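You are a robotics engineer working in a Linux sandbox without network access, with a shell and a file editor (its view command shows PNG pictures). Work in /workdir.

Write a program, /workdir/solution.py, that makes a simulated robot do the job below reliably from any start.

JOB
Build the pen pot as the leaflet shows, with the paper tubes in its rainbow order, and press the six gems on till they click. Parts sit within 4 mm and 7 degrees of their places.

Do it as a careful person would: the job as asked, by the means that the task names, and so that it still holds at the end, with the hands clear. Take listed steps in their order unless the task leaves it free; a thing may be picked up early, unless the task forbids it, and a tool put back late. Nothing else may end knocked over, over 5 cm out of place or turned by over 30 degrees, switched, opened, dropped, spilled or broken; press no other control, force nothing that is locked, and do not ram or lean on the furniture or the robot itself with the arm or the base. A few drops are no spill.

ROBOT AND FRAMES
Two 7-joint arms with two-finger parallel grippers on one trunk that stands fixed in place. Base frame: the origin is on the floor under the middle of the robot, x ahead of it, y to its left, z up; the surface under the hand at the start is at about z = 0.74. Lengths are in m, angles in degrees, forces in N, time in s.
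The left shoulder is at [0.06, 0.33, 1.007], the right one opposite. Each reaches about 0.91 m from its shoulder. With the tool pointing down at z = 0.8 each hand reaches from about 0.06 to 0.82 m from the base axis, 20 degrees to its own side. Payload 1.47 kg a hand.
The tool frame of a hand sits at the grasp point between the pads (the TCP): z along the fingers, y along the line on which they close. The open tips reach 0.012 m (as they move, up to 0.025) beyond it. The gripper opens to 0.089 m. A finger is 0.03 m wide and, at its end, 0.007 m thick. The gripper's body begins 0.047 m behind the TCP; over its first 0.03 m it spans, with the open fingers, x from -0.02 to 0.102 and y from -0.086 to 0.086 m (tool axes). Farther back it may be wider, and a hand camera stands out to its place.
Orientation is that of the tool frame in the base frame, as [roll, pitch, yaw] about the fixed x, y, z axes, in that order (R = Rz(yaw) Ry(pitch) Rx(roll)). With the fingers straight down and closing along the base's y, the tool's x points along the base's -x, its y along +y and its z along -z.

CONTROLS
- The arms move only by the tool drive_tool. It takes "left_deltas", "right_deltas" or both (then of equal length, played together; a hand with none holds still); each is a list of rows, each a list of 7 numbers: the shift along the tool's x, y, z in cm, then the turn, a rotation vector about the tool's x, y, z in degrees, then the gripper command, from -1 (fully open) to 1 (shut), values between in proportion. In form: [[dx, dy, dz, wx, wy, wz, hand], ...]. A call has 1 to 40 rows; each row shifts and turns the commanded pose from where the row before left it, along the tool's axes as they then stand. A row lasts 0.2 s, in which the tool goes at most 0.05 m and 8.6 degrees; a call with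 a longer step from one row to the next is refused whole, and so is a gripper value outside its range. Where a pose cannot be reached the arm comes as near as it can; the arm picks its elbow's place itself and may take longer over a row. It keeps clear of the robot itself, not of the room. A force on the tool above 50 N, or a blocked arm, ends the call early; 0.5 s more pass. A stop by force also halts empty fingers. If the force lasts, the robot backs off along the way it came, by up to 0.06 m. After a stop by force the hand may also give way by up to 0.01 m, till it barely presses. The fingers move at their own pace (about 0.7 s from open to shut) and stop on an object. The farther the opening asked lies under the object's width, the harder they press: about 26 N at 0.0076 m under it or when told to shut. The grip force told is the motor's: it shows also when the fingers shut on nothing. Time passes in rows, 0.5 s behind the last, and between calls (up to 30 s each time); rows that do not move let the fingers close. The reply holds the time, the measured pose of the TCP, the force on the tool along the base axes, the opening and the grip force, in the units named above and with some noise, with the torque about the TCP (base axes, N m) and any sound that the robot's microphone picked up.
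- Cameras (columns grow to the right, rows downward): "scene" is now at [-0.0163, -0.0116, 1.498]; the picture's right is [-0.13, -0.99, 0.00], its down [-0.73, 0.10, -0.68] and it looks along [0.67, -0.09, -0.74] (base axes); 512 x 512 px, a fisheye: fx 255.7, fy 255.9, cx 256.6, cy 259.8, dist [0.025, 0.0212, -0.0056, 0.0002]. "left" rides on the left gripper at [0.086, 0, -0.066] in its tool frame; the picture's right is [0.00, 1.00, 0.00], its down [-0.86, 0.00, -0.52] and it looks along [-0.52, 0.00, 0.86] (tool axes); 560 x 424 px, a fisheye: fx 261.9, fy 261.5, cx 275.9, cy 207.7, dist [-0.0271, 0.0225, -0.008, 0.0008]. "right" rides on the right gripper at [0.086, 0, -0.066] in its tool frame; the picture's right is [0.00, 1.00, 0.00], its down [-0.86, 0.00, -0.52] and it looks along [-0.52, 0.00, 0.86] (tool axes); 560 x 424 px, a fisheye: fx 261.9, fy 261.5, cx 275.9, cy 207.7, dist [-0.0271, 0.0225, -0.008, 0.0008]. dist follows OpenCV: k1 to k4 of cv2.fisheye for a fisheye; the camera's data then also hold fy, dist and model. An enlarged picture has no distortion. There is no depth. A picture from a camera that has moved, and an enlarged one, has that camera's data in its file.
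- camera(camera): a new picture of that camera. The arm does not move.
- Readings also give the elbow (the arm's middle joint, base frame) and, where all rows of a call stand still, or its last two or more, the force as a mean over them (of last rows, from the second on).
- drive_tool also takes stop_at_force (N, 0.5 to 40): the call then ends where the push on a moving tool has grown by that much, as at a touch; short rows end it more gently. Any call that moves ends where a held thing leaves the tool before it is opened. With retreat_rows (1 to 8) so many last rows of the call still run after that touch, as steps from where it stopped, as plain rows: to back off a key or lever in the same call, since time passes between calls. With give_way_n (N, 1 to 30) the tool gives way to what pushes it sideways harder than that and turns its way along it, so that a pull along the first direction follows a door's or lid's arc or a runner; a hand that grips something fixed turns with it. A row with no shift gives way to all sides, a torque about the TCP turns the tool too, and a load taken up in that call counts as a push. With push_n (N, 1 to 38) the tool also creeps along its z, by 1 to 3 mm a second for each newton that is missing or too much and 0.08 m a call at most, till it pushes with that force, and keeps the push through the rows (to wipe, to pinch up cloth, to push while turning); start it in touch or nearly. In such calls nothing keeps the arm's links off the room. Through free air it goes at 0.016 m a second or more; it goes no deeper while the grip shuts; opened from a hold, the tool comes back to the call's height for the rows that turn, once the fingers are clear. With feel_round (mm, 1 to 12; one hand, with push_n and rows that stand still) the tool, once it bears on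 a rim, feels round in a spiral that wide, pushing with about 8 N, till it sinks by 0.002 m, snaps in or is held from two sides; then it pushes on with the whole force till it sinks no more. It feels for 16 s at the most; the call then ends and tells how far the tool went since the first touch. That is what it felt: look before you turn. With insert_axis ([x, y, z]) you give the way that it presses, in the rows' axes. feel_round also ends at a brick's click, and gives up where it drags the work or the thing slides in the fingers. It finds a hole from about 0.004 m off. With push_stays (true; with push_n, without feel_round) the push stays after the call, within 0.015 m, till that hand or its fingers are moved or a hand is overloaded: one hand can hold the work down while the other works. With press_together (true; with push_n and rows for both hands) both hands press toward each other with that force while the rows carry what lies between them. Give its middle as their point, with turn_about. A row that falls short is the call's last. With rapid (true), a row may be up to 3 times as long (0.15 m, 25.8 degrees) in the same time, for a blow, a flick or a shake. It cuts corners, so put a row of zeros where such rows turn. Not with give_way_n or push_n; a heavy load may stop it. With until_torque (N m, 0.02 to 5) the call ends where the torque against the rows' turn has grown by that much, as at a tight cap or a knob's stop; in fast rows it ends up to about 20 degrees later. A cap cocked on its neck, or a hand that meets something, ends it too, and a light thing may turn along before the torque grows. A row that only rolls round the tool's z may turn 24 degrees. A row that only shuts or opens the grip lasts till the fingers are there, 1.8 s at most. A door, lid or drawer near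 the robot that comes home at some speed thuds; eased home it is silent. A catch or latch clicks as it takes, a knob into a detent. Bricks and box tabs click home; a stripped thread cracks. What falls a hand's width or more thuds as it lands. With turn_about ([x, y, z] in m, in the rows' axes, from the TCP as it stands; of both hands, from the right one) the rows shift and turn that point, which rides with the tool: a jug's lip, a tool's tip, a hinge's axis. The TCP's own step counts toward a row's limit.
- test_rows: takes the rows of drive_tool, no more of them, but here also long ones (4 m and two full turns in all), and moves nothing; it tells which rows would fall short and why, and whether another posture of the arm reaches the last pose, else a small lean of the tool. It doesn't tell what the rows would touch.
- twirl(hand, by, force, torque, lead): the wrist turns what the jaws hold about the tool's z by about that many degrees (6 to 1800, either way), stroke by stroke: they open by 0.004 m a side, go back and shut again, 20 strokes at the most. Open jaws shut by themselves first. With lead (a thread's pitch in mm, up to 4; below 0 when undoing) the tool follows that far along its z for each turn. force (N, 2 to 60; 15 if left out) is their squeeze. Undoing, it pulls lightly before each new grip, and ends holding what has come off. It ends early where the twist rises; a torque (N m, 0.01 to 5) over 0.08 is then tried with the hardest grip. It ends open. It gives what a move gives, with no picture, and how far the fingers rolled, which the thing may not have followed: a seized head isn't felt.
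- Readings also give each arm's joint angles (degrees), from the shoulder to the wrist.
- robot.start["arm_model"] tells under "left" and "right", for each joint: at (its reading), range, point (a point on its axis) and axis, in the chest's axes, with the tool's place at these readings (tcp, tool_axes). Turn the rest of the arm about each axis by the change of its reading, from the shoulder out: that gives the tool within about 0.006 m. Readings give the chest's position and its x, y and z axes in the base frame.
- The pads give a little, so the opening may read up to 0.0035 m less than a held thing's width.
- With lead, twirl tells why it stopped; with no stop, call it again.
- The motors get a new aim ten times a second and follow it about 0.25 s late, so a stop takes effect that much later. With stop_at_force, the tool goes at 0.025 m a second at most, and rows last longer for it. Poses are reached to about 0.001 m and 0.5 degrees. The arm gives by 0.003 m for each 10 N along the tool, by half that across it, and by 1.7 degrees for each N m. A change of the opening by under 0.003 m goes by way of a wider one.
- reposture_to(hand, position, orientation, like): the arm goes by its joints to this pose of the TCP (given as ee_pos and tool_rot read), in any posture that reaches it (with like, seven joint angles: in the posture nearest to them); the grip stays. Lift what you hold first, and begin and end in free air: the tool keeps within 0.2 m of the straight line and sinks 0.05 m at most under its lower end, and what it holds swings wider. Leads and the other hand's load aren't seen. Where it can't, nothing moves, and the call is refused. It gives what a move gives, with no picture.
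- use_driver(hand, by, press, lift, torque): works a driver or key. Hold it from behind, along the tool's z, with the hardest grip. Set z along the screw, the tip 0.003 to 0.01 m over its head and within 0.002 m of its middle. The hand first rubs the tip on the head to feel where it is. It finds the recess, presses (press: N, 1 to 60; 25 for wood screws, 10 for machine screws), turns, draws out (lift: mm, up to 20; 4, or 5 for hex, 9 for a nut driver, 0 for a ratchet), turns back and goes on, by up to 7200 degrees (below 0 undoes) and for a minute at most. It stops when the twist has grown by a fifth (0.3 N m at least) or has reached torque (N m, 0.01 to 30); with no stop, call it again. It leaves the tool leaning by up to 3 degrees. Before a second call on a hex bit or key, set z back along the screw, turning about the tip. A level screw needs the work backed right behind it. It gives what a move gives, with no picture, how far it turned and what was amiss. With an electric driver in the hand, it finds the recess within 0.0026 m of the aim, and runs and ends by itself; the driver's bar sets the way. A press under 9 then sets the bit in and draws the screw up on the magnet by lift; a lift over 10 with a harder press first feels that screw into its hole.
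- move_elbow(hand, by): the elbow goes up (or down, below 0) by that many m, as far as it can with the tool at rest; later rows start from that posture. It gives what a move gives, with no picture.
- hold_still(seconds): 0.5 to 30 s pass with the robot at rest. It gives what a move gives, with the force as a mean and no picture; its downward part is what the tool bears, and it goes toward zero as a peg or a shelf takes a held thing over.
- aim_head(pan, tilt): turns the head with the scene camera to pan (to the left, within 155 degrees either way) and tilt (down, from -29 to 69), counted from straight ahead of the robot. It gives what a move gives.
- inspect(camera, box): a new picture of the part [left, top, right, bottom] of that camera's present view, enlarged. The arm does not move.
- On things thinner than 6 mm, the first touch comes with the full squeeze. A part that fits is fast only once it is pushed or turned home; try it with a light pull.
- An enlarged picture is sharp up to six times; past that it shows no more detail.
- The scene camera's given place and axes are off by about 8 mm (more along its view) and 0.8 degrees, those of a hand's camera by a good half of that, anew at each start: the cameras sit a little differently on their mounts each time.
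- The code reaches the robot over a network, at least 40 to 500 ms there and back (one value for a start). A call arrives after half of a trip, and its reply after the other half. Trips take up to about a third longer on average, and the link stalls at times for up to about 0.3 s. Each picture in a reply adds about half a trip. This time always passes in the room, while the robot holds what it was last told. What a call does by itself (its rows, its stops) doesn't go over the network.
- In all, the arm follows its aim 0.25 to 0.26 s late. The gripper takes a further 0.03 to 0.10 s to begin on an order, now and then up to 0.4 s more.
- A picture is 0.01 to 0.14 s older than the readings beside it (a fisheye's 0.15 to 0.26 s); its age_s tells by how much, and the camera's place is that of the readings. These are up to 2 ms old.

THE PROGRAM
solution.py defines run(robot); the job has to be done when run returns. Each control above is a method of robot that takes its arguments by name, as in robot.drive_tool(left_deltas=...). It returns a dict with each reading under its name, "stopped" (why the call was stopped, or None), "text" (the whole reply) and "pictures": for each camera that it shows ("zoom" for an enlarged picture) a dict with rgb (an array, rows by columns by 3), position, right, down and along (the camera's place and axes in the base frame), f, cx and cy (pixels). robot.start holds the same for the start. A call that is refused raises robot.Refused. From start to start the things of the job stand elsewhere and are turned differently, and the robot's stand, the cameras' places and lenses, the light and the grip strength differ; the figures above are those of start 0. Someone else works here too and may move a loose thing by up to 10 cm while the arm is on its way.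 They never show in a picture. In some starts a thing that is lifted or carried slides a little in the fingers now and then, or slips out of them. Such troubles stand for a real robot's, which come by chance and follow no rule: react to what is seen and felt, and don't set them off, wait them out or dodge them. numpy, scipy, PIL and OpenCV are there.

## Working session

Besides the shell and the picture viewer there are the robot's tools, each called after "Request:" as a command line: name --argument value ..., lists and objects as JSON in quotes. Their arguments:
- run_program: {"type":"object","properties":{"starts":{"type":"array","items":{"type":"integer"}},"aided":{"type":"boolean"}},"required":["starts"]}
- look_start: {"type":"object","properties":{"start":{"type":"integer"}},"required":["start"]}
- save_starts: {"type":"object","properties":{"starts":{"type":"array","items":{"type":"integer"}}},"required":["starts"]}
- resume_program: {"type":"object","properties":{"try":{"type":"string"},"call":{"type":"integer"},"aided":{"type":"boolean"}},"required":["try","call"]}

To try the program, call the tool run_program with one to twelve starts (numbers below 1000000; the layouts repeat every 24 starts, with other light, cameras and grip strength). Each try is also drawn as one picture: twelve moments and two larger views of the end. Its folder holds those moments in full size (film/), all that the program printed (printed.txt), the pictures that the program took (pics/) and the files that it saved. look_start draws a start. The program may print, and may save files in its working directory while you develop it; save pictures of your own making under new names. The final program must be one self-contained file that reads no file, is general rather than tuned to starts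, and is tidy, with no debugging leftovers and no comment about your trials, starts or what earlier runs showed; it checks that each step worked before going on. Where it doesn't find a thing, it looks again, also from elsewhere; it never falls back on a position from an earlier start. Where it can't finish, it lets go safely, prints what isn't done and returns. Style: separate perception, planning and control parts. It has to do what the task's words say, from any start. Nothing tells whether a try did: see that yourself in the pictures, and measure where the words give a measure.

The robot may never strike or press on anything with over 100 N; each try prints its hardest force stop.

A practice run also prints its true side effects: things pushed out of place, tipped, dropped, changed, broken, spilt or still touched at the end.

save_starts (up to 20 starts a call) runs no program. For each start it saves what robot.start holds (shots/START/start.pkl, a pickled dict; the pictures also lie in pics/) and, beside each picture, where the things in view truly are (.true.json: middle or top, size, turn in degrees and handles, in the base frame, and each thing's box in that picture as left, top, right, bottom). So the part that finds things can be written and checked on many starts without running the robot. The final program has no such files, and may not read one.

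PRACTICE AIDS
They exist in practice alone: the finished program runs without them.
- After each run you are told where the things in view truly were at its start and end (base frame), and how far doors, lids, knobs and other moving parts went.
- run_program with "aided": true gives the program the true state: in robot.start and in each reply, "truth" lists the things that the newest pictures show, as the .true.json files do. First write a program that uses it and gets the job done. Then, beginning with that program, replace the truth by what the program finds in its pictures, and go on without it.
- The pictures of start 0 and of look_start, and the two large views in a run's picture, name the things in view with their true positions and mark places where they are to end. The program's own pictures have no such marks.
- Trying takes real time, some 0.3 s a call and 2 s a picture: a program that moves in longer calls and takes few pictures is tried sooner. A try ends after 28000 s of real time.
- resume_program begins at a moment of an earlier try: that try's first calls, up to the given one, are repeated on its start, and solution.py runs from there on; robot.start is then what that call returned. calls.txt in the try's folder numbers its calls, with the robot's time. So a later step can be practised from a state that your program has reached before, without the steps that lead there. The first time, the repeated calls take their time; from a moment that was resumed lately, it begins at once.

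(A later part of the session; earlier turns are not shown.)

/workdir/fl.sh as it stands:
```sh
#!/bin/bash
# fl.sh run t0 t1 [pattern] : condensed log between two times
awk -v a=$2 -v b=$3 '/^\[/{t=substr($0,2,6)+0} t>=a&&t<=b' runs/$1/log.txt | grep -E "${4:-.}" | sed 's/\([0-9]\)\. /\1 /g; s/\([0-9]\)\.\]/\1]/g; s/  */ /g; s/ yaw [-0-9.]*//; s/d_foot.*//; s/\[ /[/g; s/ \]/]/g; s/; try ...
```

```bash
cd /workdir; cat src/e_job.py
```

```text
# ======================================================================================================
# The job
# ======================================================================================================

CALIBRATION_VIEWS = ((-70, 15, 0.0), (-45, 40, 0.0), (0, 25, 0.08), (70, 15, 0.06), (0, 5, 0.06))  # twist, lean, drop
NUDGES = np.vstack([np.zeros((2, 3)), ring(1.0, 0, 6)[[0, 3, 1, 4, 2, 5]]])
SEAT_PLAY = {  # how far a seated part may lie from its place: three shifts, three turns
    TUBE: [0.001, 0.001, 0.001, 1.5, 1.5, 0], LINER: [0.001, 0.001, 0.001, 1, 1, 0],
    COLLAR: [0.002, 0.002, 0.001, 1, 1, 3], GEM: [0.001, 0.001, 0.0005, 1, 1, 0],
}


class Builder:
    def __init__(self, robot):
        self.rig = Rig(robot)
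        self.head = Head(self.rig)
        self.arms = {side: Arm(self.rig, side) for side in SHOULDERS}
        self.bench, self.head_error = None, None
        self.step, self.taken = 0, None  # the step in hand, and its part as it lay

    def planner(self, part):
        return Planner(self.bench, part, {side: arm.aim for side, arm in self.arms.items()})

    def use(self, side):
        """This arm, with the other out of its way."""
        for arm in self.arms.values():
            if arm.side != side:
                arm.park(self.bench)
        return self.arms.get(side)

    # ------------------------------------------- Looking ----------------------------------------------

    def overview(self):
        """The head's picture of the table in standard colours, and where it shows the base."""
        self.use(None)
        for pan, tilt in ((0, 52), (20, 47), (-20, 47), (0, 58)):
            view = self.head.look(pan, tilt)
            base = find_base(view, TABLE_HEIGHT + MAT_THICKNESS)
            if base is not None:
                view = view.tinted(white_balance(view, base))
                beads, centre = find_beads(view, base)
                return view, centre if len(beads) > BEAD_COUNT / 3 else base
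        raise Trouble("the base is nowhere to be seen")

    def set_up(self):
        """Find everything with the head; then measure the base, and with it the errors of all cameras."""
        view, base = self.overview()
        leaflet = find_leaflet(view, base) or Leaflet(Pose(base + 0.135 * AHEAD), 0.3)
        self.bench = Bench(Pose(base), leaflet)
        self.bench.notice(view)
        shots = [shot for side in ("left", "right") for shot in self.bead_pictures(self.use(side))]
        mounts, self.bench.base, misfit = calibrate(shots, dict.fromkeys(self.arms, CAMERA_MOUNT), self.bench.base.p)
        if misfit > 0.0004:
            raise Trouble("the pictures of the base do not agree")
        for side, arm in self.arms.items():
            arm.mount = mounts[side]
            arm.gains = np.median([white_balance(v, self.bench.base.p) for s, v, _ in shots if s == side], axis=0)
        self.head_error = self.bench.base.p - base
        view.camera = view.camera.shifted(self.head_error)
        self.bench.leaflet.foot = leaflet.foot.shifted(self.head_error)
        self.bench.loose = []
        self.bench.notice(view)

    def bead_pictures(self, arm):
        bench, shots, middle = self.bench, [], self.bench.base.p
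        for twist, lean, drop in CALIBRATION_VIEWS:
            view = self.look_over(arm, middle, 0.068 if shots else 0.085, twist, lean, drop)
            pixels, centre = find_beads(view, middle)
            if len(pixels) > BEAD_COUNT / 3:
                shots.append((arm.side, view, pixels))
                middle = centre
        if len(shots) < 3:
            raise Trouble(f"the {arm.side} hand's camera does not show the base well")
        return shots

    def survey(self):
        self.use(None)
        view = self.head.look()
        view.camera = view.camera.shifted(self.head_error)
        self.bench.notice(view.tinted(white_balance(view, self.bench.base.p)))

    def look_over(self, arm, place, radius, *stance):
        """Bring the open hand to where its camera sees the place, and take a picture."""
        arm.travel(self.bench, viewpoint(self.bench, arm.side, arm.mount, place, *stance), WIDE_OPEN)
        return arm.look(place + ring(radius))

    def locate(self, kind, colour):
        """The loose parts of this kind. Where none is known, the head looks again, and then the hands."""
        bench = self.bench
        if not bench.known(kind, colour):
            self.survey()
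        places = [bench.base((x, y, 0)) for y in (-0.38, -0.13, 0.13, 0.38) for x in (-0.15, 0.08)[::int(np.sign(y))]]
        for place in places + places:
            if bench.known(kind, colour):
                break
            arm = self.use(nearer_side(place))
            bench.notice(self.look_over(arm, place, 0.16), arm.fingers)
            if place is places[-1]:
                bench.blanks = []
        if not bench.known(kind, colour):
            raise Trouble(f"no {Part(kind, colour, Pose())} is to be found")
        return bench.known(kind, colour)

    def glance(self, part, goals):
        """Look at the part's neighbourhood from above. Returns the part as it is seen from there."""
        bench, move = self.bench, part.stands and self.planner(part).move_to(goals)
        arm = self.use(move.side if move else nearer_side(part.middle))
        if move:
            arm.travel(bench, cruising(bench, move.pick, move.opening), move.opening)
            view = arm.look(part.pose.p + ring(0.14))
        else:
            view = self.look_over(arm, part.middle, 0.14)
        bench.notice(view, arm.fingers)
        near = [other for other in bench.known(part.kind, part.colour) if apart(other.middle, part.middle) < 0.12]
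        return min(near or [part], key=lambda other: apart(other.middle, part.middle))

    def examine(self, part):
        """Measure a part that may lie in any way, from several sides. Returns None where it is not there."""
        side = nearer_side(part.middle)
        arm, views = self.use(side), []
        for tool in vantage_points(self.bench, side, arm.mount, part):
            arm.travel(self.bench, tool, WIDE_OPEN)
            view = arm.look(part.surroundings(0.01 + 0.6 * part.kind.height + part.kind.radius))
            views.append(self.bench.singling_out(view.without(arm.fingers), part))
        seen = views and measure_fallen(views, part)
        return seen if seen and self.bench.bears(seen) else None

    # ---------------------------------------- Taking and leaving --------------------------------------

    def choose(self):
        """The step to do next and the easiest part for it. One that crowds the pot goes first, a hemmed-in one last."""
        bench = self.bench
        for step in sorted(bench.steps_due, key=lambda step: not any(map(bench.crowds_pot, bench.known(*STEPS[step])))):
            goals = release_poses(bench, step)
            parts = [part for part in self.locate(*STEPS[step])
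                     if all(apart(part.middle, other.middle) > 0.015 for other in bench.hemmed_in)]

            def effort(part):
                move = part.stands and self.planner(part).move_to(goals)
                return not bench.crowds_pot(part), part.score < 0.3, move.cost if move else AWKWARD

            if parts:
                return step, min(parts, key=effort) if len(parts) > 1 else parts[0]
        bench.hemmed_in = []
        return self.choose()

    def approach(self, part, goals):
        """Come over the part until a close look agrees with the plan. Returns the part and the move."""
        bench, part, examined = self.bench, self.glance(part, goals), False
        for _ in range(5):
            move, seen = (examined or part.stands) and self.planner(part).next_move(goals), None
            if move:
                arm = self.use(move.side)
                arm.travel(bench, hovering(move.pick, move.opening, part), move.opening)
                view = bench.singling_out(arm.look(part.surroundings(0.013)), part)
                if examined and (view.hides(part, 0.5) or overlap(view, part, patch_seen(view, part)) > 0.4):
                    return part, move
                seen = sight(view, part, bench.ground)
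            elif examined:
                bench.hemmed_in.append(part)
                raise Trouble(f"there is no room to take the {part}")
            examined, seen = not seen, seen or self.examine(part)
            bench.revise(part, seen)
            if not seen:
                bench.blanks.append(part)
                raise Trouble(f"the {part} is not where it was seen")
            before, after, part = squared_up(part), squared_up(seen), seen
            if not examined and apart(before.middle, after.middle) < 0.005 and before.pose.axis @ after.pose.axis > 0.996:
                return part, replace(move, pick=following(move.pick, before, after))
        raise Trouble(f"the {part} does not stay put")

    def fetch(self, part, goals):
        """Take the part. Returns the arm and the goals that it can be brought to."""
        part, move = self.approach(part, goals)
        arm = self.arms[move.side]
        self.bench.tried.append(move)
        if arm.reach(move.pick, 0.005, stop_at_force=6):
            raise Trouble(f"the fingers met something on their way to the {part}")
        arm.grip(0)
        self.bench.revise(part)
        if abs(arm.opening - HOLDS[part.kind].width) > 0.0035 or arm.pose.p[2] > move.pick.p[2] + 0.003:
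            arm.grip(move.opening)
            raise Trouble(f"the fingers did not close on the {part} as they should")
        arm.load, self.taken = part.at(gripped(arm.pose, part)), squared_up(part)
        if part.kind is TUBE and part.stands and not self.bench.crowds_pot(part):
            self.bench.pegs.append(Part(STORE_PEG, "", part.pose))
        return arm, move.goals

    def check_load(self, arm):
        """Measure how the load sits in the fingers."""
        held = arm.held
        view = arm.look(held.surroundings(0.009))
        seen = measure_held(view, held, held.pose(pinched(held.kind, arm.load.pose)))
        if seen.score > 0.45:
            arm.load = seen.at(view.tool.inverse() @ seen.pose)

    def goal_for(self, arm, goals):
        """The handiest of the goals for the load as it is held, or None. Each grip is a little deeper or shallower."""
        judge = Judge(self.bench, arm.load.kind, None)
        ways = [judge.best_goal(arm.side, arm.aim, arm.load.pose.shifted(slack * UP), goals)
                for slack in (0, 0.002)]
        return min(ways, key=lambda way: way[0])[1]

    def carry(self, arm, goals, aside=np.zeros(3)):
        """Bring the load over one of the goals, or this much beside it, and return that goal."""
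        for _ in range(3):
            grip, goal = arm.load.pose, self.goal_for(arm, goals)
            if not goal:
                break
            arm.travel(self.bench, cruising(self.bench, goal.shifted(aside) @ grip.inverse(), arm.opening, arm.load))
            self.check_load(arm)
            if np.abs(arm.load.hull - arm.load.at(grip).hull).max() < 0.003:
                return goal
        raise Trouble(f"the {arm.load} sits badly in the fingers")

    def let_go(self, arm):
        """Open the fingers and lift them off. Returns the part as it was held."""
        part, arm.load = arm.held, None
        arm.grip(HOLDS[part.kind].loose)
        arm.rise(0.04)
        return part

    def put_down(self, arm, goal):
        """Lower the load till it, or a fingertip, touches; let go, and note where it has come to rest."""
        arm.bring(goal.shifted(0.025 * UP))
        arm.bring(goal.shifted(-0.008 * UP), 0.002, stop_at_force=3)
        part = self.let_go(arm)
        if part.pose.tilt > 170 or part.pose.tilt < 45:
            part = part_about(part.kind, part.colour, part.middle, UP, 1.0)
            part = sight(arm.look(part.surroundings(0.025)), part, self.bench.floor) or part
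        self.bench.revise(None, part)

    def set_down(self, arm, goals):
        self.put_down(arm, self.carry(arm, goals))

    def empty_hands(self):
        """Put what the hands hold on a free spot or, failing that, back where it was."""
        for arm in self.arms.values():
            for goals in resting_poses(self.bench, self.taken) if arm.load else ():
                with suppress(Trouble):
                    if arm.load:
                        self.set_down(arm, goals)
            if arm.load:
                arm.travel(self.bench, cruising(self.bench, self.bench.tried[-1].pick, arm.opening, arm.load))
                self.put_down(arm, self.bench.tried[-1].pick @ arm.load.pose)

    # ------------------------------------------- Building ---------------------------------------------

    def lower(self, arm, goal, rise, force):
        """Lower the load from this far over the goal, trying a little to each side while it is held up."""
        for way in NUDGES:
            aim = goal.shifted(0.0015 * way)
            arm.line_up(aim.shifted(rise * UP), 0.004)
            arm.bring(aim.shifted(-0.001 * UP), 0.005, stop_at_force=force)
            if arm.held.pose.p[2] < goal.p[2] + 0.0025:
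                return
            arm.rise(goal.p[2] + rise - arm.held.pose.p[2])
            self.check_load(arm)
        raise Trouble(f"the {arm.load} will not go down")

    def verify(self, arm, step):
        """Look whether the part of this step sits where it belongs, and if so count it; a gem must have clicked."""
        expected = self.bench.seated(step)
        if expected.kind is GEM and self.rig.snaps <= len(self.bench.built) - COLLAR_STEP - 1:
            return False
        view = arm.look(expected.surroundings(0.008))
        seen = measure_at(view, expected, SEAT_PLAY[expected.kind], 0.003)
        good = (seen.score > 0.5 and np.linalg.norm(seen.top - expected.top) < 0.004
                and shows_colour(view, seen) and right_way_up(view, seen))
        if good:
            self.bench.built[step] = seen
        return good

    def leave_in_place(self, arm):
        part = self.let_go(arm)
        if not self.verify(arm, self.step):
            raise Trouble(f"the {part} is not in its place")

    def fit_tube(self, arm, goals):
        """Come in from outside the ring, so as not to land on a neighbour, and go down on the peg."""
        outward = 0.013 * toward(heading(goals[0].p - self.bench.base.p))
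        rise = PEG_HEIGHT - BASE_HEIGHT - SLIDE + 0.005
        goal = self.carry(arm, goals, outward)
        arm.ease_to(goal.shifted(outward + rise * UP))
        self.lower(arm, goal, rise, 4)
        self.leave_in_place(arm)

    def fit_liner(self, arm, goals):
        self.lower(arm, self.carry(arm, goals), TUBE.height - SLIDE + 0.006, 6)
        self.leave_in_place(arm)

    def fit_collar(self, arm, goals):
        self.lower(arm, self.carry(arm, goals), RING_HEIGHT - COLLAR_SEAT + 0.005, 8)
        self.leave_in_place(arm)

    def check_collar(self, arm):
        """The collar has some play on the tubes, so it is measured anew for each gem."""
        collar = self.bench.built[COLLAR_STEP]
        view = arm.look(collar.surroundings(0.005))
        seen = fit_outline([view], collar, [0.002, 0.002, 0.0003, 0.3, 0.3, 1.5])
        if seen.score < 0.35 and not shows_colour(view, collar):
            self.bench.built = {step: part for step, part in self.bench.built.items() if step < COLLAR_STEP}
            raise Trouble("the collar is no longer in its place")
        if seen.score > 0.35:
            collar.pose = seen.pose

    def fit_gem(self, arm, goals):
        """Press the gem on its stud. One that stays on top of the stud tells by that how deep it sits in the hand."""
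        snaps = self.rig.snaps
        goal = self.carry(arm, goals, 0.034 * UP)
        for way in NUDGES:
            self.check_collar(arm)
            aim = Pose(self.bench.seated(self.step).pose.p + 0.0012 * way, goal.R)
            arm.ease_to(aim.shifted(0.009 * UP))
            arm.line_up(aim.shifted((STUD_HEIGHT + 0.0015) * UP), 0.003)
            touched = arm.bring(aim.shifted(-0.009 * UP), 0.001, stop_at_force=7)
            if self.rig.snaps > snaps:
                self.leave_in_place(arm)
                return
            contact = arm.pose
            arm.rise(0.03)
            self.check_load(arm)
            gem = arm.load.at(contact @ arm.load.pose)
            if touched and abs(gem.pose.p[2] - aim.p[2] - STUD_HEIGHT) > 0.001:
                gem = on_floor(contact @ arm.mount, gem, aim.p[2] + STUD_HEIGHT)
                arm.load = gem.at(contact.inverse() @ gem.pose)
        raise Trouble("the gem will not click on")

    def gem_in_the_way(self):
        """A gem that the pot, once it stands, would keep the hands from; or None."""
        later = self.bench.before_gems()
        goals = release_poses(later, COLLAR_STEP + 1)
        near = [gem for gem in later.loose if apart(gem.middle, later.base.p) < 0.13]
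        return next((gem for gem in near if not Planner(later, gem, PARKING).move_to(goals, 6)), None)

    def go_on(self):
        """Bring one part to its place, or a stage nearer to it."""
        gem = not self.bench.built and len(self.bench.tried) < 5 and self.gem_in_the_way()
        if gem:
            self.set_down(*self.fetch(gem, []))
            return
        self.step, part = self.choose()
        goals = release_poses(self.bench, self.step)
        arm, reachable = self.fetch(part, goals)
        fit = {TUBE: self.fit_tube, LINER: self.fit_liner, COLLAR: self.fit_collar, GEM: self.fit_gem}[part.kind]
        (fit if reachable is goals else self.set_down)(arm, reachable)

    def recover(self):
        """Empty the hands, see whether the part has come to its place or on the pot, and look at the table afresh."""
        self.empty_hands()
        self.use(None)
        steps = [step for step in self.bench.steps_due if STEPS[step] == STEPS[self.step]]
        if steps:
            expected = self.bench.seated(steps[0])
            arm = self.use(nearer_side(expected.top))
            view = self.look_over(arm, self.bench.base(RING_HEIGHT * UP), 0.1, 0, 10)
            for step in steps:
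                self.verify(arm, step)
            self.bench.notice_on_pot(view.without(arm.fingers), expected)
        self.survey()

    @property
    def steps_left(self):
        return self.bench.steps_left if self.bench else range(len(STEPS))

    def build(self):
        """Work through the steps; give up after many goes in a row that build nothing in."""
        goes, troubled = 0, False
        while self.steps_left and goes < 24:
            goes, before = goes + 1, len(self.steps_left)
            try:
                (self.set_up if self.head_error is None else self.recover if troubled else self.go_on)()
                troubled = False
            except Trouble as trouble:
                print(f"{trouble}; trying again")
                troubled = True
            if len(self.steps_left) < before:
                goes, self.bench.tried = 0, []

    def stand_back(self):
        with suppress(Trouble):
            self.empty_hands()
        with suppress(Trouble):
            self.use(None)


def run(robot):
    builder = Builder(robot)
    builder.build()
    builder.stand_back()
    if builder.steps_left:
        print("Not done: " + ", ".join(str(Part(*STEPS[step], Pose())) for step in builder.steps_left))
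    else:
        print("The pen pot is built.")
```

```bash
cd /workdir; cat drop.py; for r in 025_start9 025_start31 025_start32 025_start10; do echo == $r; ./fl.sh $r 0 9999 "DROP|!!|TROUBLE|Trouble|trouble|slipped|no room|not where" | head -60; done
```

```text
# ---- development: let parts go on purpose, to practise the recovery ----
RNG = np.random.default_rng()
ODDS = {TUBE: 0.2, LINER: 0.6, COLLAR: 0.7, GEM: 0.35}
DROPS = Counter()
_carry, _drive = Builder.carry, Arm.drive
def carry(self, arm, goals, *a):
    kind = arm.load.kind
    STATE['drop'] = goals[0].p[2] > self.bench.mat + 0.02 and goals[0].tilt < 10 and DROPS[kind] < {TUBE: 3, GEM: 3, COLLAR: 2}.get(kind, 1) and RNG.random() < ODDS[kind]
    return _carry(self, arm, goals, *a)
Builder.carry = carry
def drive(self, poses, pace, **options):
    if not (STATE.get('drop') and self.load): return _drive(self, poses, pace, **options)
    STATE['drop'] = False; DROPS[self.load.kind] += 1
    rows = [row for pose in poses for row in self.rows_to(pose, pace)][:38]
    j = int(RNG.integers(len(rows) // 4, len(rows) - 1)); self.asked = HOLDS[self.load.kind].wide
    for row in rows[j:]: row[6] = 1 - 2 * self.asked / WIDE_OPEN
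    self.rig.call("drive_tool", **{self.side + "_deltas": rows[:j + 3]})
    self.aim = self.pose; self.parked = False
    print(_t(), f'DROPPED {self.load} in row {j}/{len(rows)} near', (self.held.pose.p - STATE['b'].bench.base.p) * 1000)
    return "the held thing left the tool"
Arm.drive = drive
== 025_start9
[204 #111] DROPPED green tube in row 10/12 near [42.5 -2.6 130]
the green tube slipped out of the fingers
[230 #128] !! travel off 5.1 elbow gap 243
[309 #175] DROPPED purple tube in row 7/12 near [22.6 37.2 134]
the purple tube slipped out of the fingers
[319 #179] !! travel off 5.4 elbow gap 881
[349 #200] DROPPED purple tube in row 6/9 near [23.1 38.3 130]
the purple tube slipped out of the fingers
the green tube is not where it was seen
there is no room to take the green tube
the green tube is not where it was seen
the green tube is not where it was seen
[714 #430] !! travel off 5.9 elbow gap 213
there is no room to take the green tube
[765 #462] !! travel off 6.0 elbow gap 882
the green tube is not where it was seen
the green tube is not where it was seen
the green tube is not where it was seen
there is no room to take the green tube
the green tube is not where it was seen
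there is no room to take the green tube
the green tube is not where it was seen
the green tube is not where it was seen
there is no room to take the green tube
== 025_start31
[159 #89] DROPPED yellow tube in row 2/11 near [1.7 -169 127]
the yellow tube slipped out of the fingers
[627 #360] DROPPED collar in row 9/15 near [-9.4 36.4 129]
the collar slipped out of the fingers
the gem is not where it was seen
the gem slipped out of the fingers
[958 #542] DROPPED gem in row 8/12 near [-27.7 14.5 148]
the gem slipped out of the fingers
[987 #562] DROPPED gem in row 8/14 near [-50.5 -17.4 150]
the gem slipped out of the fingers
[1021 #584] DROPPED gem in row 7/12 near [-24.5 15 149]
the gem slipped out of the fingers
== 025_start32
[264 #121] DROPPED purple tube in row 9/16 near [82.9 -0.4 128]
the purple tube slipped out of the fingers
[306 #144] DROPPED purple tube in row 3/12 near [3.9 192 129]
the purple tube slipped out of the fingers
[538 #246] DROPPED orange tube in row 1/4 near [64.4 205 128]
the orange tube slipped out of the fingers
[892 #414] DROPPED gem in row 9/15 near [-5.4 -66.3 148]
the gem slipped out of the fingers
[938 #436] DROPPED gem in row 1/5 near [35 -221 135]
the gem slipped out of the fingers
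[983 #457] DROPPED gem in row 7/15 near [-32.3 -141 143]
the gem slipped out of the fingers
there is no room to take the gem
the gem is not where it was seen
the gem is not where it was seen
there is no room to take the gem
there is no room to take the gem
there is no room to take the gem
there is no room to take the gem
there is no room to take the gem
the gem is not where it was seen
the gem is not where it was seen
there is no room to take the gem
there is no room to take the gem
== 025_start10
[301 #164] DROPPED yellow tube in row 3/11 near [-3 98.6 129]
the yellow tube slipped out of the fingers
[583 #317] DROPPED gem in row 9/17 near [96.1 -23.8 149]
the gem slipped out of the fingers
[618 #338] DROPPED gem in row 4/14 near [91.6 -83.5 148]
the gem slipped out of the fingers
[712 #384] DROPPED gem in row 1/5 near [-117 -5.5 148]
the gem slipped out of the fingers
```

```bash
cd /workdir; cat dev.py; ls runs/025_start31 | head -20
```

```text
# ---- development hooks (not part of the final program) ----
import pickle, time, traceback, sys
np.set_printoptions(precision=1, suppress=True, linewidth=200)
VIEWS, STATE, JOINTS = [], {}, []
_print, LOG = print, []
def print(*a, file=None):
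    line = ' '.join(map(str, a)); LOG.append(line)
    if not line.startswith('['): _print(f"{STATE['b'].rig.readings['clock']:.0f}s step {len(STATE['b'].bench.built) if STATE['b'].bench else '-'}", line.replace('; trying again', '')[:150])
def _t(): return f"[{STATE['b'].rig.readings['clock']:6.1f} #{STATE['n']}]"
def _tell(p):
    if not isinstance(p, Part): return str(p)
    return f"{p} foot{p.pose.p*1000} top{p.top*1000} tilt {p.pose.tilt:.1f} yaw {heading(p.pose.R[:,0]):.1f} sc {p.score:.2f}"
_call = Rig.call
def call(self, control, **a):
    STATE['n'] = STATE.get('n', 0) + 1
    r = _call(self, control, **a)
    extra = [l for l in r['text'].split('\n') if l.startswith('heard')] + ([r['stopped'][:75]] if r['stopped'] else [])
    if extra: print(_t(), '   >>', extra)
    if control == 'drive_tool':
        side = 'left' if 'left_deltas' in a else 'right'; arm = STATE['b'].arms[side]; q = r[side + '_joint angles']
        JOINTS.append((STATE['n'], side, arm.pose.p, arm.pose.R, q, r[side + '_elbow']))
        if q[5] < 15 or abs(q[4]) > 100 or max(abs(q[0]), abs(q[2]), abs(q[6])) > 165: print(_t(), '   !! joints', side, q, f'bend {bend_of(side, arm.pose):.0f} twist {twist_of(side, arm.pose):.0f}')
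    return r
Rig.call = call
def _keep(view, tag, **k):
    VIEWS.append(dict(n=STATE['n'], tag=tag, jpg=cv2.imencode('.png', (view.rgb/1.5).clip(0,255).astype(np.uint8))[1], camera=(view.camera.p, view.camera.R), f=view.focal, c=view.centre,
                      tool=view.tool and (view.tool.p, view.tool.R), bare=cv2.imencode('.png', view.bare)[1], **{a: [(p.kind.name, p.colour, p.pose.p, p.pose.R, p.score) for p in v if p] for a, v in k.items()}))
DEPTH = [0]
def _wrap(name, pick):
    f = globals()[name]
    def g(view, *a, **k):
        DEPTH[0] += 1
        try: r = f(view, *a, **k)
        finally: DEPTH[0] -= 1
        if not DEPTH[0]:
            like = a[pick]; vs = view if isinstance(view, list) else [view]
            for v in vs: _keep(v, name, like=[like], got=[r])
            print(_t(), f'  v{len(VIEWS)-1}', name, f'x{len(vs)}' * (len(vs) > 1), _tell(r), '' if r is None else f'd_top{(r.top-like.top)*1000} d_foot{(r.pose.p-like.pose.p)*1000}')
        return r
    globals()[name] = g
for _n, _i in (('sight', 0), ('measure_held', 0), ('measure_at', 0), ('fit_outline', 0), ('measure_fallen', 0)): _wrap(_n, _i)
_next = Planner.next_move
def next_move(self, goals):
    t = time.process_time(); m = _next(self, goals)
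    print(_t(), '  plan', f'{time.process_time()-t:.1f}s picks {len(self.picks)}', m and f"{m.side} cost {m.cost:.1f} tool tilt {180-m.pick.tilt:.0f} twist {twist_of(m.side, m.pick):.0f} " + ('direct' if m.goals is goals else f'to tilts {sorted({round(g.tilt) for g in m.goals})}'))
    return m
Planner.next_move = next_move
_notice = Bench.notice
def notice(self, view, screens=()):
    old = list(self.loose); _notice(self, view, screens); _keep(view, 'notice', like=old, got=self.loose)
    new = [p for p in self.loose if not any(q.kind is p.kind and q.colour == p.colour and apart(p.middle, q.middle) < .008 and p.stands == q.stands for q in old)]
    gone = [p for p in old if not any(q.kind is p.kind and q.colour == p.colour and apart(p.middle, q.middle) < .008 and p.stands == q.stands for q in self.loose)]
    sh = lambda L: ' '.join(f"{p}{p.middle[:2]*1000}{'' if p.stands else 'L'}:{p.score:.2f}" for p in L)
    print(_t(), f'  v{len(VIEWS)-1} notice', len(self.loose), ('NEW ' + sh(new) if new and old else ''), ('GONE ' + sh(gone) if gone else ''))
Bench.notice = notice
_cal = calibrate
def calibrate(shots, mounts, base):
    m, b, e = _cal(shots, mounts, base)
    print(_t(), 'calib', [len(s[2]) for s in shots], 'base', b.p*1000, f'{heading(b.R[:,0]):.2f} misfit {e*1000:.2f}', [((m[h].p-CAMERA_MOUNT.p)*1000, turn_between(CAMERA_MOUNT.R, m[h].R)*10) for h in m])
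    for s in shots: _keep(s[1], 'beads')
    return m, b, e
calibrate.__name__ = 'calibrate'
_fetch = Builder.fetch
def fetch(self, part, goals):
    print(_t(), 'STEP', len(self.bench.built), _tell(part))
    arm, g = _fetch(self, part, goals)
    print(_t(), '  took', arm.side, f'twist {twist_of(arm.side, arm.pose):.0f} lean {np.degrees(np.arcsin(arm.pose.R[2,0])):.0f} open {self.rig.readings[arm.side+"_opening"]}', 'direct' if g is goals else 'ASIDE')
    return arm, g
Builder.fetch = fetch
_bring = Arm.bring
def bring(self, goal, pace=0.03, **o):
    before = (self.held.pose.p-goal.p)*1000
    r = _bring(self, goal, pace, **o)
    if o: print(_t(), '  guarded from', before, 'to', (self.held.pose.p-goal.p)*1000, 'F', self.rig.readings[self.side+'_wrist_force'], f'twist {twist_of(self.side, self.pose):.0f}')
    return r
Arm.bring = bring
_init = Builder.__init__
def init(self, robot):
    STATE['b'] = self; _init(self, robot)
Builder.__init__ = init
def _pp(p): return p and (p.kind.name, p.colour, p.pose.p, p.pose.R, p.score)
def _up(t): return t and Part({k.name: k for k in (TUBE, LINER, COLLAR, GEM, STORE_PEG)}[t[0]], t[1], Pose(t[2], t[3]), t[4])
STATES = {}
def dump_state(b):
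    B = b.bench
    if b.head_error is not None: STATES[STATE['n']] = dict(base=(B.base.p, B.base.R), leaf=(B.leaflet.foot.p, B.leaflet.foot.R, B.leaflet.half_width), built={s: _pp(p) for s, p in B.built.items()},
        loose=[_pp(p) for p in B.loose], pegs=[_pp(p) for p in B.pegs], err=b.head_error, step=b.step, snaps=b.rig.snaps,
        arms={s: (a.mount.p, a.mount.R, a.gains, a.aim.p, a.aim.R, a.asked, a.parked, {k: v for k, v in a.lens.items() if k != 'rgb'}) for s, a in b.arms.items()})
def load_state(b, d):
    B = b.bench = Bench(Pose(*d['base']), Leaflet(Pose(*d['leaf'][:2]), d['leaf'][2])); B.built = {s: _up(p) for s, p in d['built'].items()}
    B.loose, B.pegs, b.head_error, b.step, b.rig.snaps = [_up(p) for p in d['loose']], [_up(p) for p in d['pegs']], d['err'], d['step'], d['snaps']
    for s, a in b.arms.items():
        t = d['arms'][s]; a.mount, a.gains, a.aim, a.asked, a.parked, a.lens = Pose(t[0], t[1]), t[2], Pose(t[3], t[4]), t[5], t[6], dict(t[7], rgb=np.zeros((424, 560, 3)))
def _marked(name):
    f = getattr(Builder, name)
    def g(self):
        if not any(a.load for a in self.arms.values()): dump_state(self)
        return f(self)
    setattr(Builder, name, g)
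_marked('go_on'); _marked('recover')
_travel = Arm.travel
def travel(self, bench, target, opening=None):
    _travel(self, bench, target, opening)
    e = np.linalg.norm(self.pose.p - target.p); el = self.rig.readings[self.side + '_elbow']
    if e > 0.005 or bench.off_wall(np.array(el)) < 0.17: print(_t(), f'   !! travel off {e*1000:.1f} elbow gap {bench.off_wall(np.array(el))*1000:.0f}')
Arm.travel = travel
_run = run
def run(robot):
    try: _run(robot)
    except Exception: traceback.print_exc(file=sys.stdout)
    finally: pickle.dump(STATES, open('states.pkl', 'wb')); pickle.dump(VIEWS, open('views.pkl', 'wb')); pickle.dump(JOINTS, open('joints.pkl', 'wb')); print(_t(), 'end'); open('log.txt', 'w').write('\n'.join(LOG) + '\n')
calls.txt
film
film.png
joints.pkl
log.txt
pics
printed.txt
solution.py
states.pkl
views.pkl
```

```bash
cd /workdir; ./fl.sh 025_start31 720 1150 "DROP|STEP|heard|slipp|not |took|notice|plan|fallen|guarded" | head -90
```

```text
[722 #413] v99 notice 5 
[722 #413] plan 0.0s picks 353 right cost 0.5 tool tilt 0 twist 2 direct
[738 #422] v103 fallen x3 None 
the gem is not where it was seen
[756 #435] v104 notice 5 NEW gem[571 -257]:0.64 
[756 #435] STEP 15 gem foot[571 -257 748] top[571 -257 760] tilt 0.0 sc 0.64
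[766 #437] v105 notice 5 
[766 #437] plan 0.0s picks 248 right cost 0.5 tool tilt 6 twist 7 direct
[773 #441] took right twist 7 lean 6 open 0.0145 direct
[779 #445] guarded from [2.8 -0.1 28.2] to [-0.1 -0.9 -0.3] F [0.2, -0.5, -0.5] twist 3
[785 #448] >> ['heard: snap', ' 13 (right hand): touch
[785 #448] guarded from [-0.1 -0.2 14.5] to [0 0 8.1] F [0.2, 0.9, 0.0] twist 3
[787 #451] STEP 16 gem foot[668 -381 748] top[668 -381 760] tilt 0.0 sc 0.74
[796 #454] v110 notice 4 
[796 #454] plan 0.0s picks 245 right cost 0.8 tool tilt 12 twist 34 direct
[805 #459] took right twist 34 lean 12 open 0.0145 direct
[810 #460] >> ['heard: thud', ' 18 (right hand): the held thing left the tool; the commanded']
the gem slipped out of the fingers
[823 #473] v112 notice 3 
[823 #473] STEP 16 gem foot[326 -121 740] top[326 -121 752] tilt 0.0 sc 1.00
[832 #475] v113 notice 3 
[832 #475] plan 0.0s picks 364 right cost 2.6 tool tilt 6 twist -37 direct
[840 #479] took right twist -37 lean -6 open 0.0144 direct
[847 #483] guarded from [0.7 -0.8 26.5] to [0.2 0.7 -0.9] F [-0.1, 0.3, 0.2] twist 60
[855 #488] >> ['heard: snap', ' 14 (right hand): touch
[855 #488] guarded from [0.3 -0.3 15.1] to [0.2 -0.8 8.4] F [-0.3, -1.2, 0.2] twist 60
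[857 #491] STEP 17 gem foot[526 -144 748] top[526 -144 760] tilt 0.0 sc 0.69
[862 #493] v118 notice 3 NEW gem[670 -94.2]:0.63 
[862 #493] plan 0.0s picks 45 right cost 4.6 tool tilt 36 twist 99 direct
[871 #498] took right twist 99 lean 36 open 0.0145 direct
[877 #502] guarded from [2.9 0.7 23.8] to [0.7 -0.8 1.4] F [-0.3, -0.4, -0.4] twist 103
[884 #506] >> ['heard: snap', ' 12 (right hand): touch
[884 #506] guarded from [0.2 -0.2 14.7] to [0.8 0.6 8.6] F [-0.3, 0.1, 0.7] twist 103
[886 #509] STEP 18 gem foot[670 -94.2 748] top[670 -94.2 760] tilt 0.0 sc 0.63
[892 #511] v123 notice 2 
[892 #511] plan 0.0s picks 150 right cost 0.5 tool tilt 6 twist 39 direct
[909 #520] v127 fallen x3 gem foot[675 -99.5 755] top[666 -90.7 755] tilt 89.6 sc 0.88 d_top[-2.8 2.4 -5.5] 
[909 #520] plan 1.4s picks 130 right cost 10.5 tool tilt 0 twist 93 to tilts [0, 15, 30]
[924 #525] took right twist 93 lean -0 open 0.0141 ASIDE
[937 #531] guarded from [-0.1 0.5 34.4] to [0.3 0.5 5.6] F [0.5, -0.8, 0.2] twist 75
[939 #534] STEP 18 gem foot[425 -109 748] top[425 -109 760] tilt 0.0 sc 0.82
[947 #537] v131 notice 2 
[947 #537] plan 0.0s picks 371 right cost 0.6 tool tilt 0 twist 29 direct
[955 #541] took right twist 29 lean 0 open 0.0143 direct
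[958 #542] >> ['heard: thud']
[958 #542] DROPPED gem in row 8/12 near [-27.7 14.5 148]
the gem slipped out of the fingers
[959 #543] >> ['heard: thud']
[960 #544] >> ['heard: thud, thud, thud']
[973 #555] v133 notice 1 
[973 #555] STEP 18 gem foot[340 -246 740] top[340 -246 752] tilt 0.0 sc 1.00
[977 #557] v134 notice 1 
[977 #557] plan 0.0s picks 15 right cost 8.1 tool tilt 24 twist -16 direct
[983 #561] took right twist -16 lean -24 open 0.0135 direct
[987 #562] DROPPED gem in row 8/14 near [-50.5 -17.4 150]
the gem slipped out of the fingers
[1003 #576] v136 notice 1 
[1003 #576] STEP 18 gem foot[430 -136 748] top[430 -136 760] tilt 0.0 sc 0.74
[1009 #578] v137 notice 1 
[1009 #578] plan 0.0s picks 386 right cost 0.6 tool tilt 0 twist -27 direct
[1018 #583] took right twist -27 lean 0 open 0.0144 direct
[1021 #584] DROPPED gem in row 7/12 near [-24.5 15 149]
the gem slipped out of the fingers
[1036 #598] v139 notice 1 
[1036 #598] STEP 18 gem foot[482 -2 748] top[482 -2 760] tilt 0.0 sc 0.39
[1042 #600] v140 notice 1 
[1042 #600] plan 0.0s picks 36 right cost 6.0 tool tilt 24 twist 112 direct
[1058 #609] v144 fallen x3 gem foot[481 4.9 755] top[479 -7.4 755] tilt 89.7 sc 0.87 d_top[-1 -3.3 -5.4] 
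[1058 #609] plan 0.8s picks 22 left cost 15.3 tool tilt 55 twist -63 to tilts [75, 90, 100]
[1077 #616] took left twist -63 lean 55 open 0.0144 ASIDE
[1086 #620] guarded from [-1.9 1.2 32] to [1 0.3 7.3] F [0.8, 1.0, 0.8] twist -76
[1088 #622] STEP 18 gem foot[467 101 755] top[464 89.6 753] tilt 100 sc 0.84
[1093 #625] v146 notice 1 NEW gem[466 94.7]:0.51 GONE gem[466 95.6]L:0.84
[1093 #625] plan 0.0s picks 442 left cost 1.3 tool tilt 0 twist 15 direct
[1111 #634] v150 fallen x3 gem foot[468 102 755] top[464 90.8 755] tilt 89.8 sc 0.85 d_top[-1.3 -3.9 -5] 
[1111 #634] plan 2.5s picks 521 left cost 4.9 tool tilt 0 twist -75 to tilts [0, 15, 30]
[1132 #639] took left twist -75 lean -0 open 0.0141 ASIDE
[1142 #644] guarded from [-1 2 33.5] to [-0.4 0.2 7.9] F [0.2, 0.9, 0.2] twist -73
[1145 #647] STEP 18 gem foot[465 195 750] top[465 195 763] tilt 0.0 sc 1.00
```

```bash
cd /workdir; tail -20 runs/025_start31/printed.txt; tail -5 runs/025_start31/log.txt
```

```text
159s step 2 the yellow tube slipped out of the fingers
628s step 13 the collar slipped out of the fingers
739s step 15 the gem is not where it was seen
810s step 16 the gem slipped out of the fingers
959s step 18 the gem slipped out of the fingers
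988s step 18 the gem slipped out of the fingers
1021s step 18 the gem slipped out of the fingers
1244s step 19 no gem is to be found
1318s step 19 no gem is to be found
1394s step 19 no gem is to be found
1468s step 19 no gem is to be found
1545s step 19 no gem is to be found
1621s step 19 no gem is to be found
1695s step 19 no gem is to be found
1773s step 19 no gem is to be found
1851s step 19 no gem is to be found
1928s step 19 no gem is to be found
2006s step 19 no gem is to be found
2083s step 19 no gem is to be found
2099s step 19 Not done: gem
[2083.4 #1369]   v372 notice 0  
no gem is to be found; trying again
[2099.2 #1383]   v373 notice 0  
Not done: gem
[2099.2 #1383] end
```

```bash
cd /workdir; ./fl.sh 025_start32 880 1500 "DROP|STEP|heard|slipp|not |room|took|notice|plan|fallen" | head -70; tail -30 runs/025_start32/printed.txt | cut -c1-150 | tail -5
```

```text
[888 #413] took right twist 6 lean -0 open 0.0141 direct
[892 #414] >> ['heard: thud']
[892 #414] DROPPED gem in row 9/15 near [-5.4 -66.3 148]
the gem slipped out of the fingers
[912 #429] v102 notice 6 NEW gem[686 -40.4]:0.78 gem[523 -84.1]:0.66 GONE gem[644 -25.7]:0.70
[912 #429] STEP 14 gem foot[581 -175 748] top[581 -175 760] tilt 0.0 sc 0.65
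[926 #431] v103 notice 6 
[926 #431] plan 0.0s picks 302 right cost 0.3 tool tilt 6 twist -1 direct
[936 #435] took right twist -2 lean 6 open 0.0146 direct
[938 #436] DROPPED gem in row 1/5 near [35 -221 135]
the gem slipped out of the fingers
[957 #450] v105 notice 6 NEW gem[583 -173]:0.66 
[957 #450] STEP 14 gem foot[462 -275 748] top[462 -275 760] tilt 0.0 sc 0.70
[970 #452] v106 notice 6 
[970 #452] plan 0.0s picks 318 right cost 0.6 tool tilt 0 twist 7 direct
[980 #456] took right twist 8 lean -0 open 0.0139 direct
[983 #457] >> ['heard: thud']
[983 #457] DROPPED gem in row 7/15 near [-32.3 -141 143]
the gem slipped out of the fingers
[1003 #471] v108 notice 6 NEW gem[492 -185]:0.71 
[1003 #471] STEP 14 gem foot[492 -185 748] top[492 -185 760] tilt 0.0 sc 0.71
[1017 #473] v109 notice 6 
[1017 #473] plan 0.0s picks 456 right cost 0.4 tool tilt 0 twist -3 direct
[1029 #478] took right twist -3 lean 0 open 0.0145 direct
[1043 #485] >> ['heard: snap', ' 14 (right hand): touch
[1046 #488] STEP 15 gem foot[581 -175 748] top[581 -175 760] tilt 0.0 sc 0.81
[1056 #491] v114 notice 5 
[1056 #491] plan 0.0s picks 256 right cost 0.3 tool tilt 6 twist -2 direct
[1065 #495] took right twist -2 lean 6 open 0.014 direct
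[1079 #502] >> ['heard: snap', ' 14 (right hand): touch
[1082 #505] STEP 16 gem foot[525 -45.9 748] top[525 -45.9 760] tilt 0.0 sc 0.92
[1090 #507] v119 notice 4 
[1090 #507] plan 0.0s picks 57 right cost 3.2 tool tilt 36 twist 74 direct
[1100 #512] took right twist 74 lean 36 open 0.0145 direct
[1119 #522] >> ['heard: snap', ' 13 (right hand): touch
[1122 #525] STEP 17 gem foot[521 -84.7 748] top[521 -84.7 760] tilt 0.0 sc 0.79
[1135 #530] v124 notice 3 
[1135 #530] plan 0.0s picks 100 left cost 0.3 tool tilt 6 twist 12 direct
[1145 #534] took left twist 12 lean 6 open 0.0145 direct
[1157 #540] >> ['heard: snap', ' 11 (left hand): touch
[1160 #543] STEP 18 gem foot[686 -42 740] top[686 -42 752] tilt 0.0 sc 1.00
[1172 #548] v129 notice 2 
[1172 #548] plan 0.0s picks 0 None
[1187 #555] v132 fallen x3 gem foot[686 -42.2 740] top[685 -41.4 752] tilt 3.8 sc 0.79 d_top[0.1 0.1 0.1] 
[1187 #555] plan 0.0s picks 0 None
there is no room to take the gem
[1211 #569] v133 notice 2 
[1211 #569] STEP 18 gem foot[700 -190 740] top[700 -190 752] tilt 0.0 sc 0.31
[1218 #571] v134 notice 2 NEW gem[719 -144]:0.05 GONE gem[700 -190]:0.31
[1218 #571] plan 0.0s picks 0 None
[1233 #578] v137 fallen x3 None 
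the gem is not where it was seen
[1256 #592] v138 notice 2 NEW gem[700 -190]:0.31 
[1256 #592] STEP 18 gem foot[700 -190 740] top[700 -190 752] tilt 0.0 sc 0.31
[1264 #594] v139 notice 1 GONE gem[700 -190]:0.31
[1264 #594] plan 0.1s picks 3 left cost 12.3 tool tilt 48 twist 40 to tilts [0]
[1301 #611] v143 fallen x3 None 
the gem is not where it was seen
[1324 #625] v144 notice 1 
[1324 #625] STEP 18 gem foot[686 -40.4 740] top[686 -40.4 752] tilt 0.0 sc 0.78
[1332 #627] v145 notice 1 
[1332 #627] plan 0.0s picks 0 None
[1348 #634] v148 fallen x3 gem foot[686 -42.6 739] top[686 -41.6 752] tilt 5.7 sc 0.79 d_top[-0.1 -0.4 -0.3] 
[1348 #634] plan 0.0s picks 0 None
there is no room to take the gem
[1371 #648] v149 notice 1 
[1371 #648] STEP 18 gem foot[686 -40.4 740] top[686 -40.4 752] tilt 0.0 sc 0.77
[1379 #650] v150 notice 2 
[1379 #650] plan 0.0s picks 0 None
[1394 #657] v153 fallen x3 gem foot[686 -42.5 739] top[685 -41.6 752] tilt 6.1 sc 0.78 d_top[-0.2 -0.1 -0.2] 
1579s step 18 the gem is not where it was seen
1695s step 18 the gem is not where it was seen
1740s step 18 there is no room to take the gem
1787s step 18 there is no room to take the gem
1811s step 18 Not done: gem, gem
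```

View /workdir/runs/025_start32/film.png

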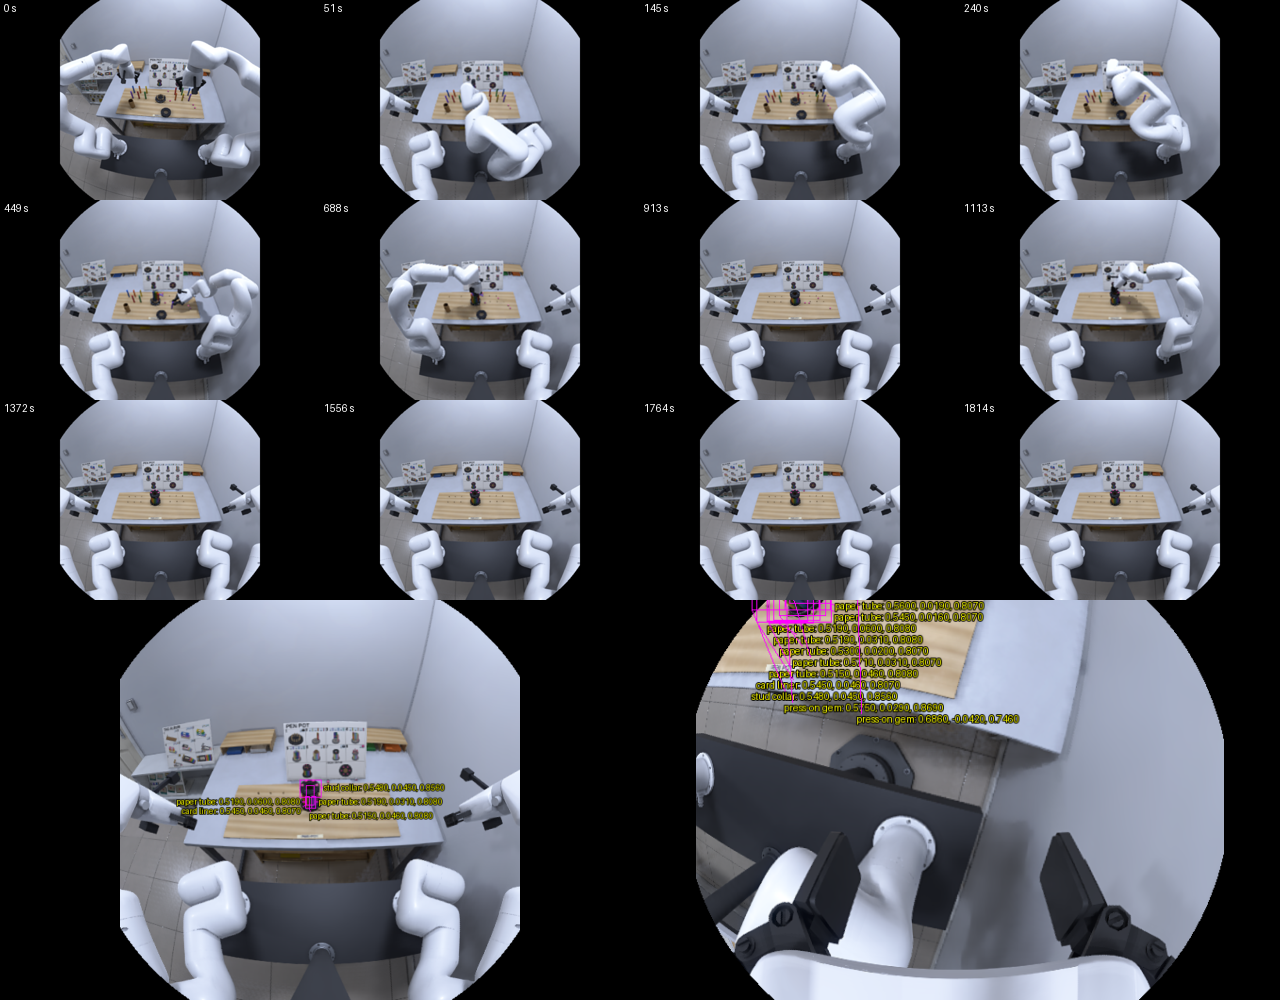

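```bash
cd /workdir; grep -n "gem" runs/025_start32/log.txt | head -40 | cut -c1-260; sed -n 1,3p runs/025_start32/log.txt | cut -c1-300
```

```text
41:[ 209.2 #95]   v28 notice 15  GONE gem[ 491.5 -263.6]:0.83
53:[ 251.9 #116]   v33 notice 15 NEW gem[ 491.7 -263. ]:0.80 
190:[ 861.1 #404] STEP 14 gem foot[ 491.6 -263.4  748. ] top[ 491.6 -263.4  760.5] tilt 0.0 yaw 0.0 sc 1.00
193:[ 883.5 #411]   v101 sight  gem foot[ 491.1 -263.6  748. ] top[ 491.1 -263.6  760.5] tilt 0.0 yaw 0.0 sc 0.95 d_top[-0.3  0.2  0. ] d_foot[-0.3  0.2  0. ]
196:[ 892.0 #414] DROPPED gem in row 9/15 near [ -5.4 -66.3 148.9]
197:the gem slipped out of the fingers; trying again
198:[ 912.5 #429]   v102 notice 6 NEW gem[686.7 -40.4]:0.78 gem[523.  -84.1]:0.66 GONE gem[644.2 -25.7]:0.70
199:[ 912.5 #429] STEP 14 gem foot[ 581.7 -175.4  748. ] top[ 581.7 -175.4  760.5] tilt 0.0 yaw 0.0 sc 0.65
202:[ 931.1 #433]   v104 sight  gem foot[ 579.1 -176.9  748. ] top[ 579.1 -176.9  760.5] tilt 0.0 yaw 0.0 sc 0.94 d_top[-0.3 -0.1  0. ] d_foot[-0.3 -0.1  0. ]
204:[ 938.2 #436] DROPPED gem in row 1/5 near [  35.  -221.2  135.8]
205:the gem slipped out of the fingers; trying again
206:[ 957.1 #450]   v105 notice 6 NEW gem[ 583.9 -173.5]:0.66 
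207:[ 957.1 #450] STEP 14 gem foot[ 462.9 -275.3  748. ] top[ 462.9 -275.3  760.5] tilt 0.0 yaw 0.0 sc 0.70
210:[ 974.7 #454]   v107 sight  gem foot[ 459.1 -276.8  748. ] top[ 459.1 -276.8  760.5] tilt 0.0 yaw 0.0 sc 0.91 d_top[-0.5 -0.3  0. ] d_foot[-0.5 -0.3  0. ]
213:[ 983.9 #457] DROPPED gem in row 7/15 near [ -32.3 -141.   143.8]
214:the gem slipped out of the fingers; trying again
215:[1003.0 #471]   v108 notice 6 NEW gem[ 492.5 -185.3]:0.71 
216:[1003.0 #471] STEP 14 gem foot[ 492.5 -185.3  748. ] top[ 492.5 -185.3  760.5] tilt 0.0 yaw 0.0 sc 0.71
219:[1022.2 #475]   v110 sight  gem foot[ 489.7 -186.6  748. ] top[ 489.7 -186.6  760.5] tilt 0.0 yaw 0.0 sc 0.94 d_top[-0.6 -0.   0. ] d_foot[-0.6 -0.   0. ]
221:[1033.7 #481]   v111 measure_held  gem foot[544.3  13.1 896.6] top[544.2  13.1 909.1] tilt 0.4 yaw 30.0 sc 0.83 d_top[-0.2 -0.  -0.1] d_foot[-0.1  0.  -0.1]
226:[1046.4 #488]   v113 measure_at  gem foot[546.2  14.1 864.3] top[546.3  14.2 876.8] tilt 0.7 yaw -0.0 sc 0.88 d_top[0.9 0.8 0.7] d_foot[0.8 0.7 0.7]
227:[1046.4 #488] STEP 15 gem foot[ 581.6 -175.1  748. ] top[ 581.6 -175.1  760.5] tilt 0.0 yaw 0.0 sc 0.81
230:[1060.0 #493]   v115 sight  gem foot[ 581.2 -175.   748. ] top[ 581.2 -175.   760.5] tilt 0.0 yaw -0.0 sc 0.94 d_top[-0.6  0.1  0. ] d_foot[-0.6  0.1  0. ]
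232:[1068.7 #497]   v116 measure_held  gem foot[572.5  29.8 897.4] top[572.4  29.8 909.9] tilt 0.7 yaw 29.8 sc 0.90 d_top[-0.  0. -0.] d_foot[ 0.1  0.1 -0. ]
237:[1082.6 #505]   v118 measure_at  gem foot[574.4  30.  864.5] top[574.4  30.  877. ] tilt 0.2 yaw 0.0 sc 0.97 d_top[0.9 0.6 0.8] d_foot[0.9 0.6 0.8]
238:[1082.6 #505] STEP 16 gem foot[525.8 -45.9 748. ] top[525.8 -45.9 760.5] tilt 0.0 yaw 0.0 sc 0.92
241:[1095.7 #510]   v120 sight  gem foot[525.1 -46.2 748. ] top[525.1 -46.2 760.5] tilt 0.0 yaw -0.0 sc 0.79 d_top[0.  0.4 0. ] d_foot[0.  0.4 0. ]
243:[1105.0 #515]   v121 measure_held  gem foot[574.9  61.2 897.5] top[574.9  61.1 910. ] tilt 0.5 yaw -90.0 sc 0.77 d_top[-0.1  0.3  0.4] d_foot[-0.1  0.4  0.4]
248:[1122.6 #525]   v123 measure_at  gem foot[574.9  61.4 864. ] top[574.8  61.8 876.5] tilt 1.9 yaw 0.0 sc 0.79 d_top[0.9 0.6 0.3] d_foot[1.1 0.2 0.3]
249:[1122.6 #525] STEP 17 gem foot[521.9 -84.7 748. ] top[521.9 -84.7 760.5] tilt 0.0 yaw 0.0 sc 0.79
252:[1139.9 #532]   v125 sight  gem foot[521.2 -84.7 748. ] top[521.2 -84.7 760.5] tilt 0.0 yaw -0.0 sc 0.93 d_top[-0.6  0.1  0. ] d_foot[-0.6  0.1  0. ]
254:[1148.7 #536]   v126 measure_held  gem foot[546.1  76.8 896.5] top[545.9  76.9 909. ] tilt 0.9 yaw -29.9 sc 0.87 d_top[ 0.5 -0.4 -0.1] d_foot[ 0.6 -0.5 -0.1]
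259:[1160.2 #543]   v128 measure_at  gem foot[547.9  76.6 864.2] top[547.8  76.5 876.7] tilt 0.4 yaw -0.0 sc 0.91 d_top[ 0.9 -1.1  0.8] d_foot[ 0.9 -1.   0.8]
260:[1160.2 #543] STEP 18 gem foot[686.2 -42.  740. ] top[686.2 -42.  752.5] tilt 0.0 yaw 0.0 sc 1.00
263:[1187.7 #555]   v132 measure_fallen x3 gem foot[686.3 -42.2 740.2] top[685.9 -41.4 752.6] tilt 3.8 yaw 0.1 sc 0.79 d_top[0.1 0.1 0.1] d_foot[ 0.5 -0.6  0.2]
265:there is no room to take the gem; trying again
267:[1211.2 #569] STEP 18 gem foot[ 700.8 -190.6  740. ] top[ 700.8 -190.6  752.5] tilt 0.0 yaw 0.0 sc 0.31
268:[1218.5 #571]   v134 notice 2 NEW gem[ 719.5 -144.2]:0.05 GONE gem[ 700.8 -190.6]:0.31
271:the gem is not where it was seen; trying again
272:[1256.7 #592]   v138 notice 2 NEW gem[ 700.8 -190.6]:0.31 
[  10.6 #9]   v0 notice 20  
[  64.8 #32] calib [71, 72, 72, 72, 62, 72, 72, 72, 72, 65] base [545.   45.2 748. ] -0.06 misfit 0.05 [(array([ 5.4, -1.3, -6.7]), array([-5.8,  3.4,  0.4])), (array([-7. ,  2.6,  1.7]), array([-2.9,  2.6,  1. ]))]
[  64.8 #32]   v11 notice 20  
```

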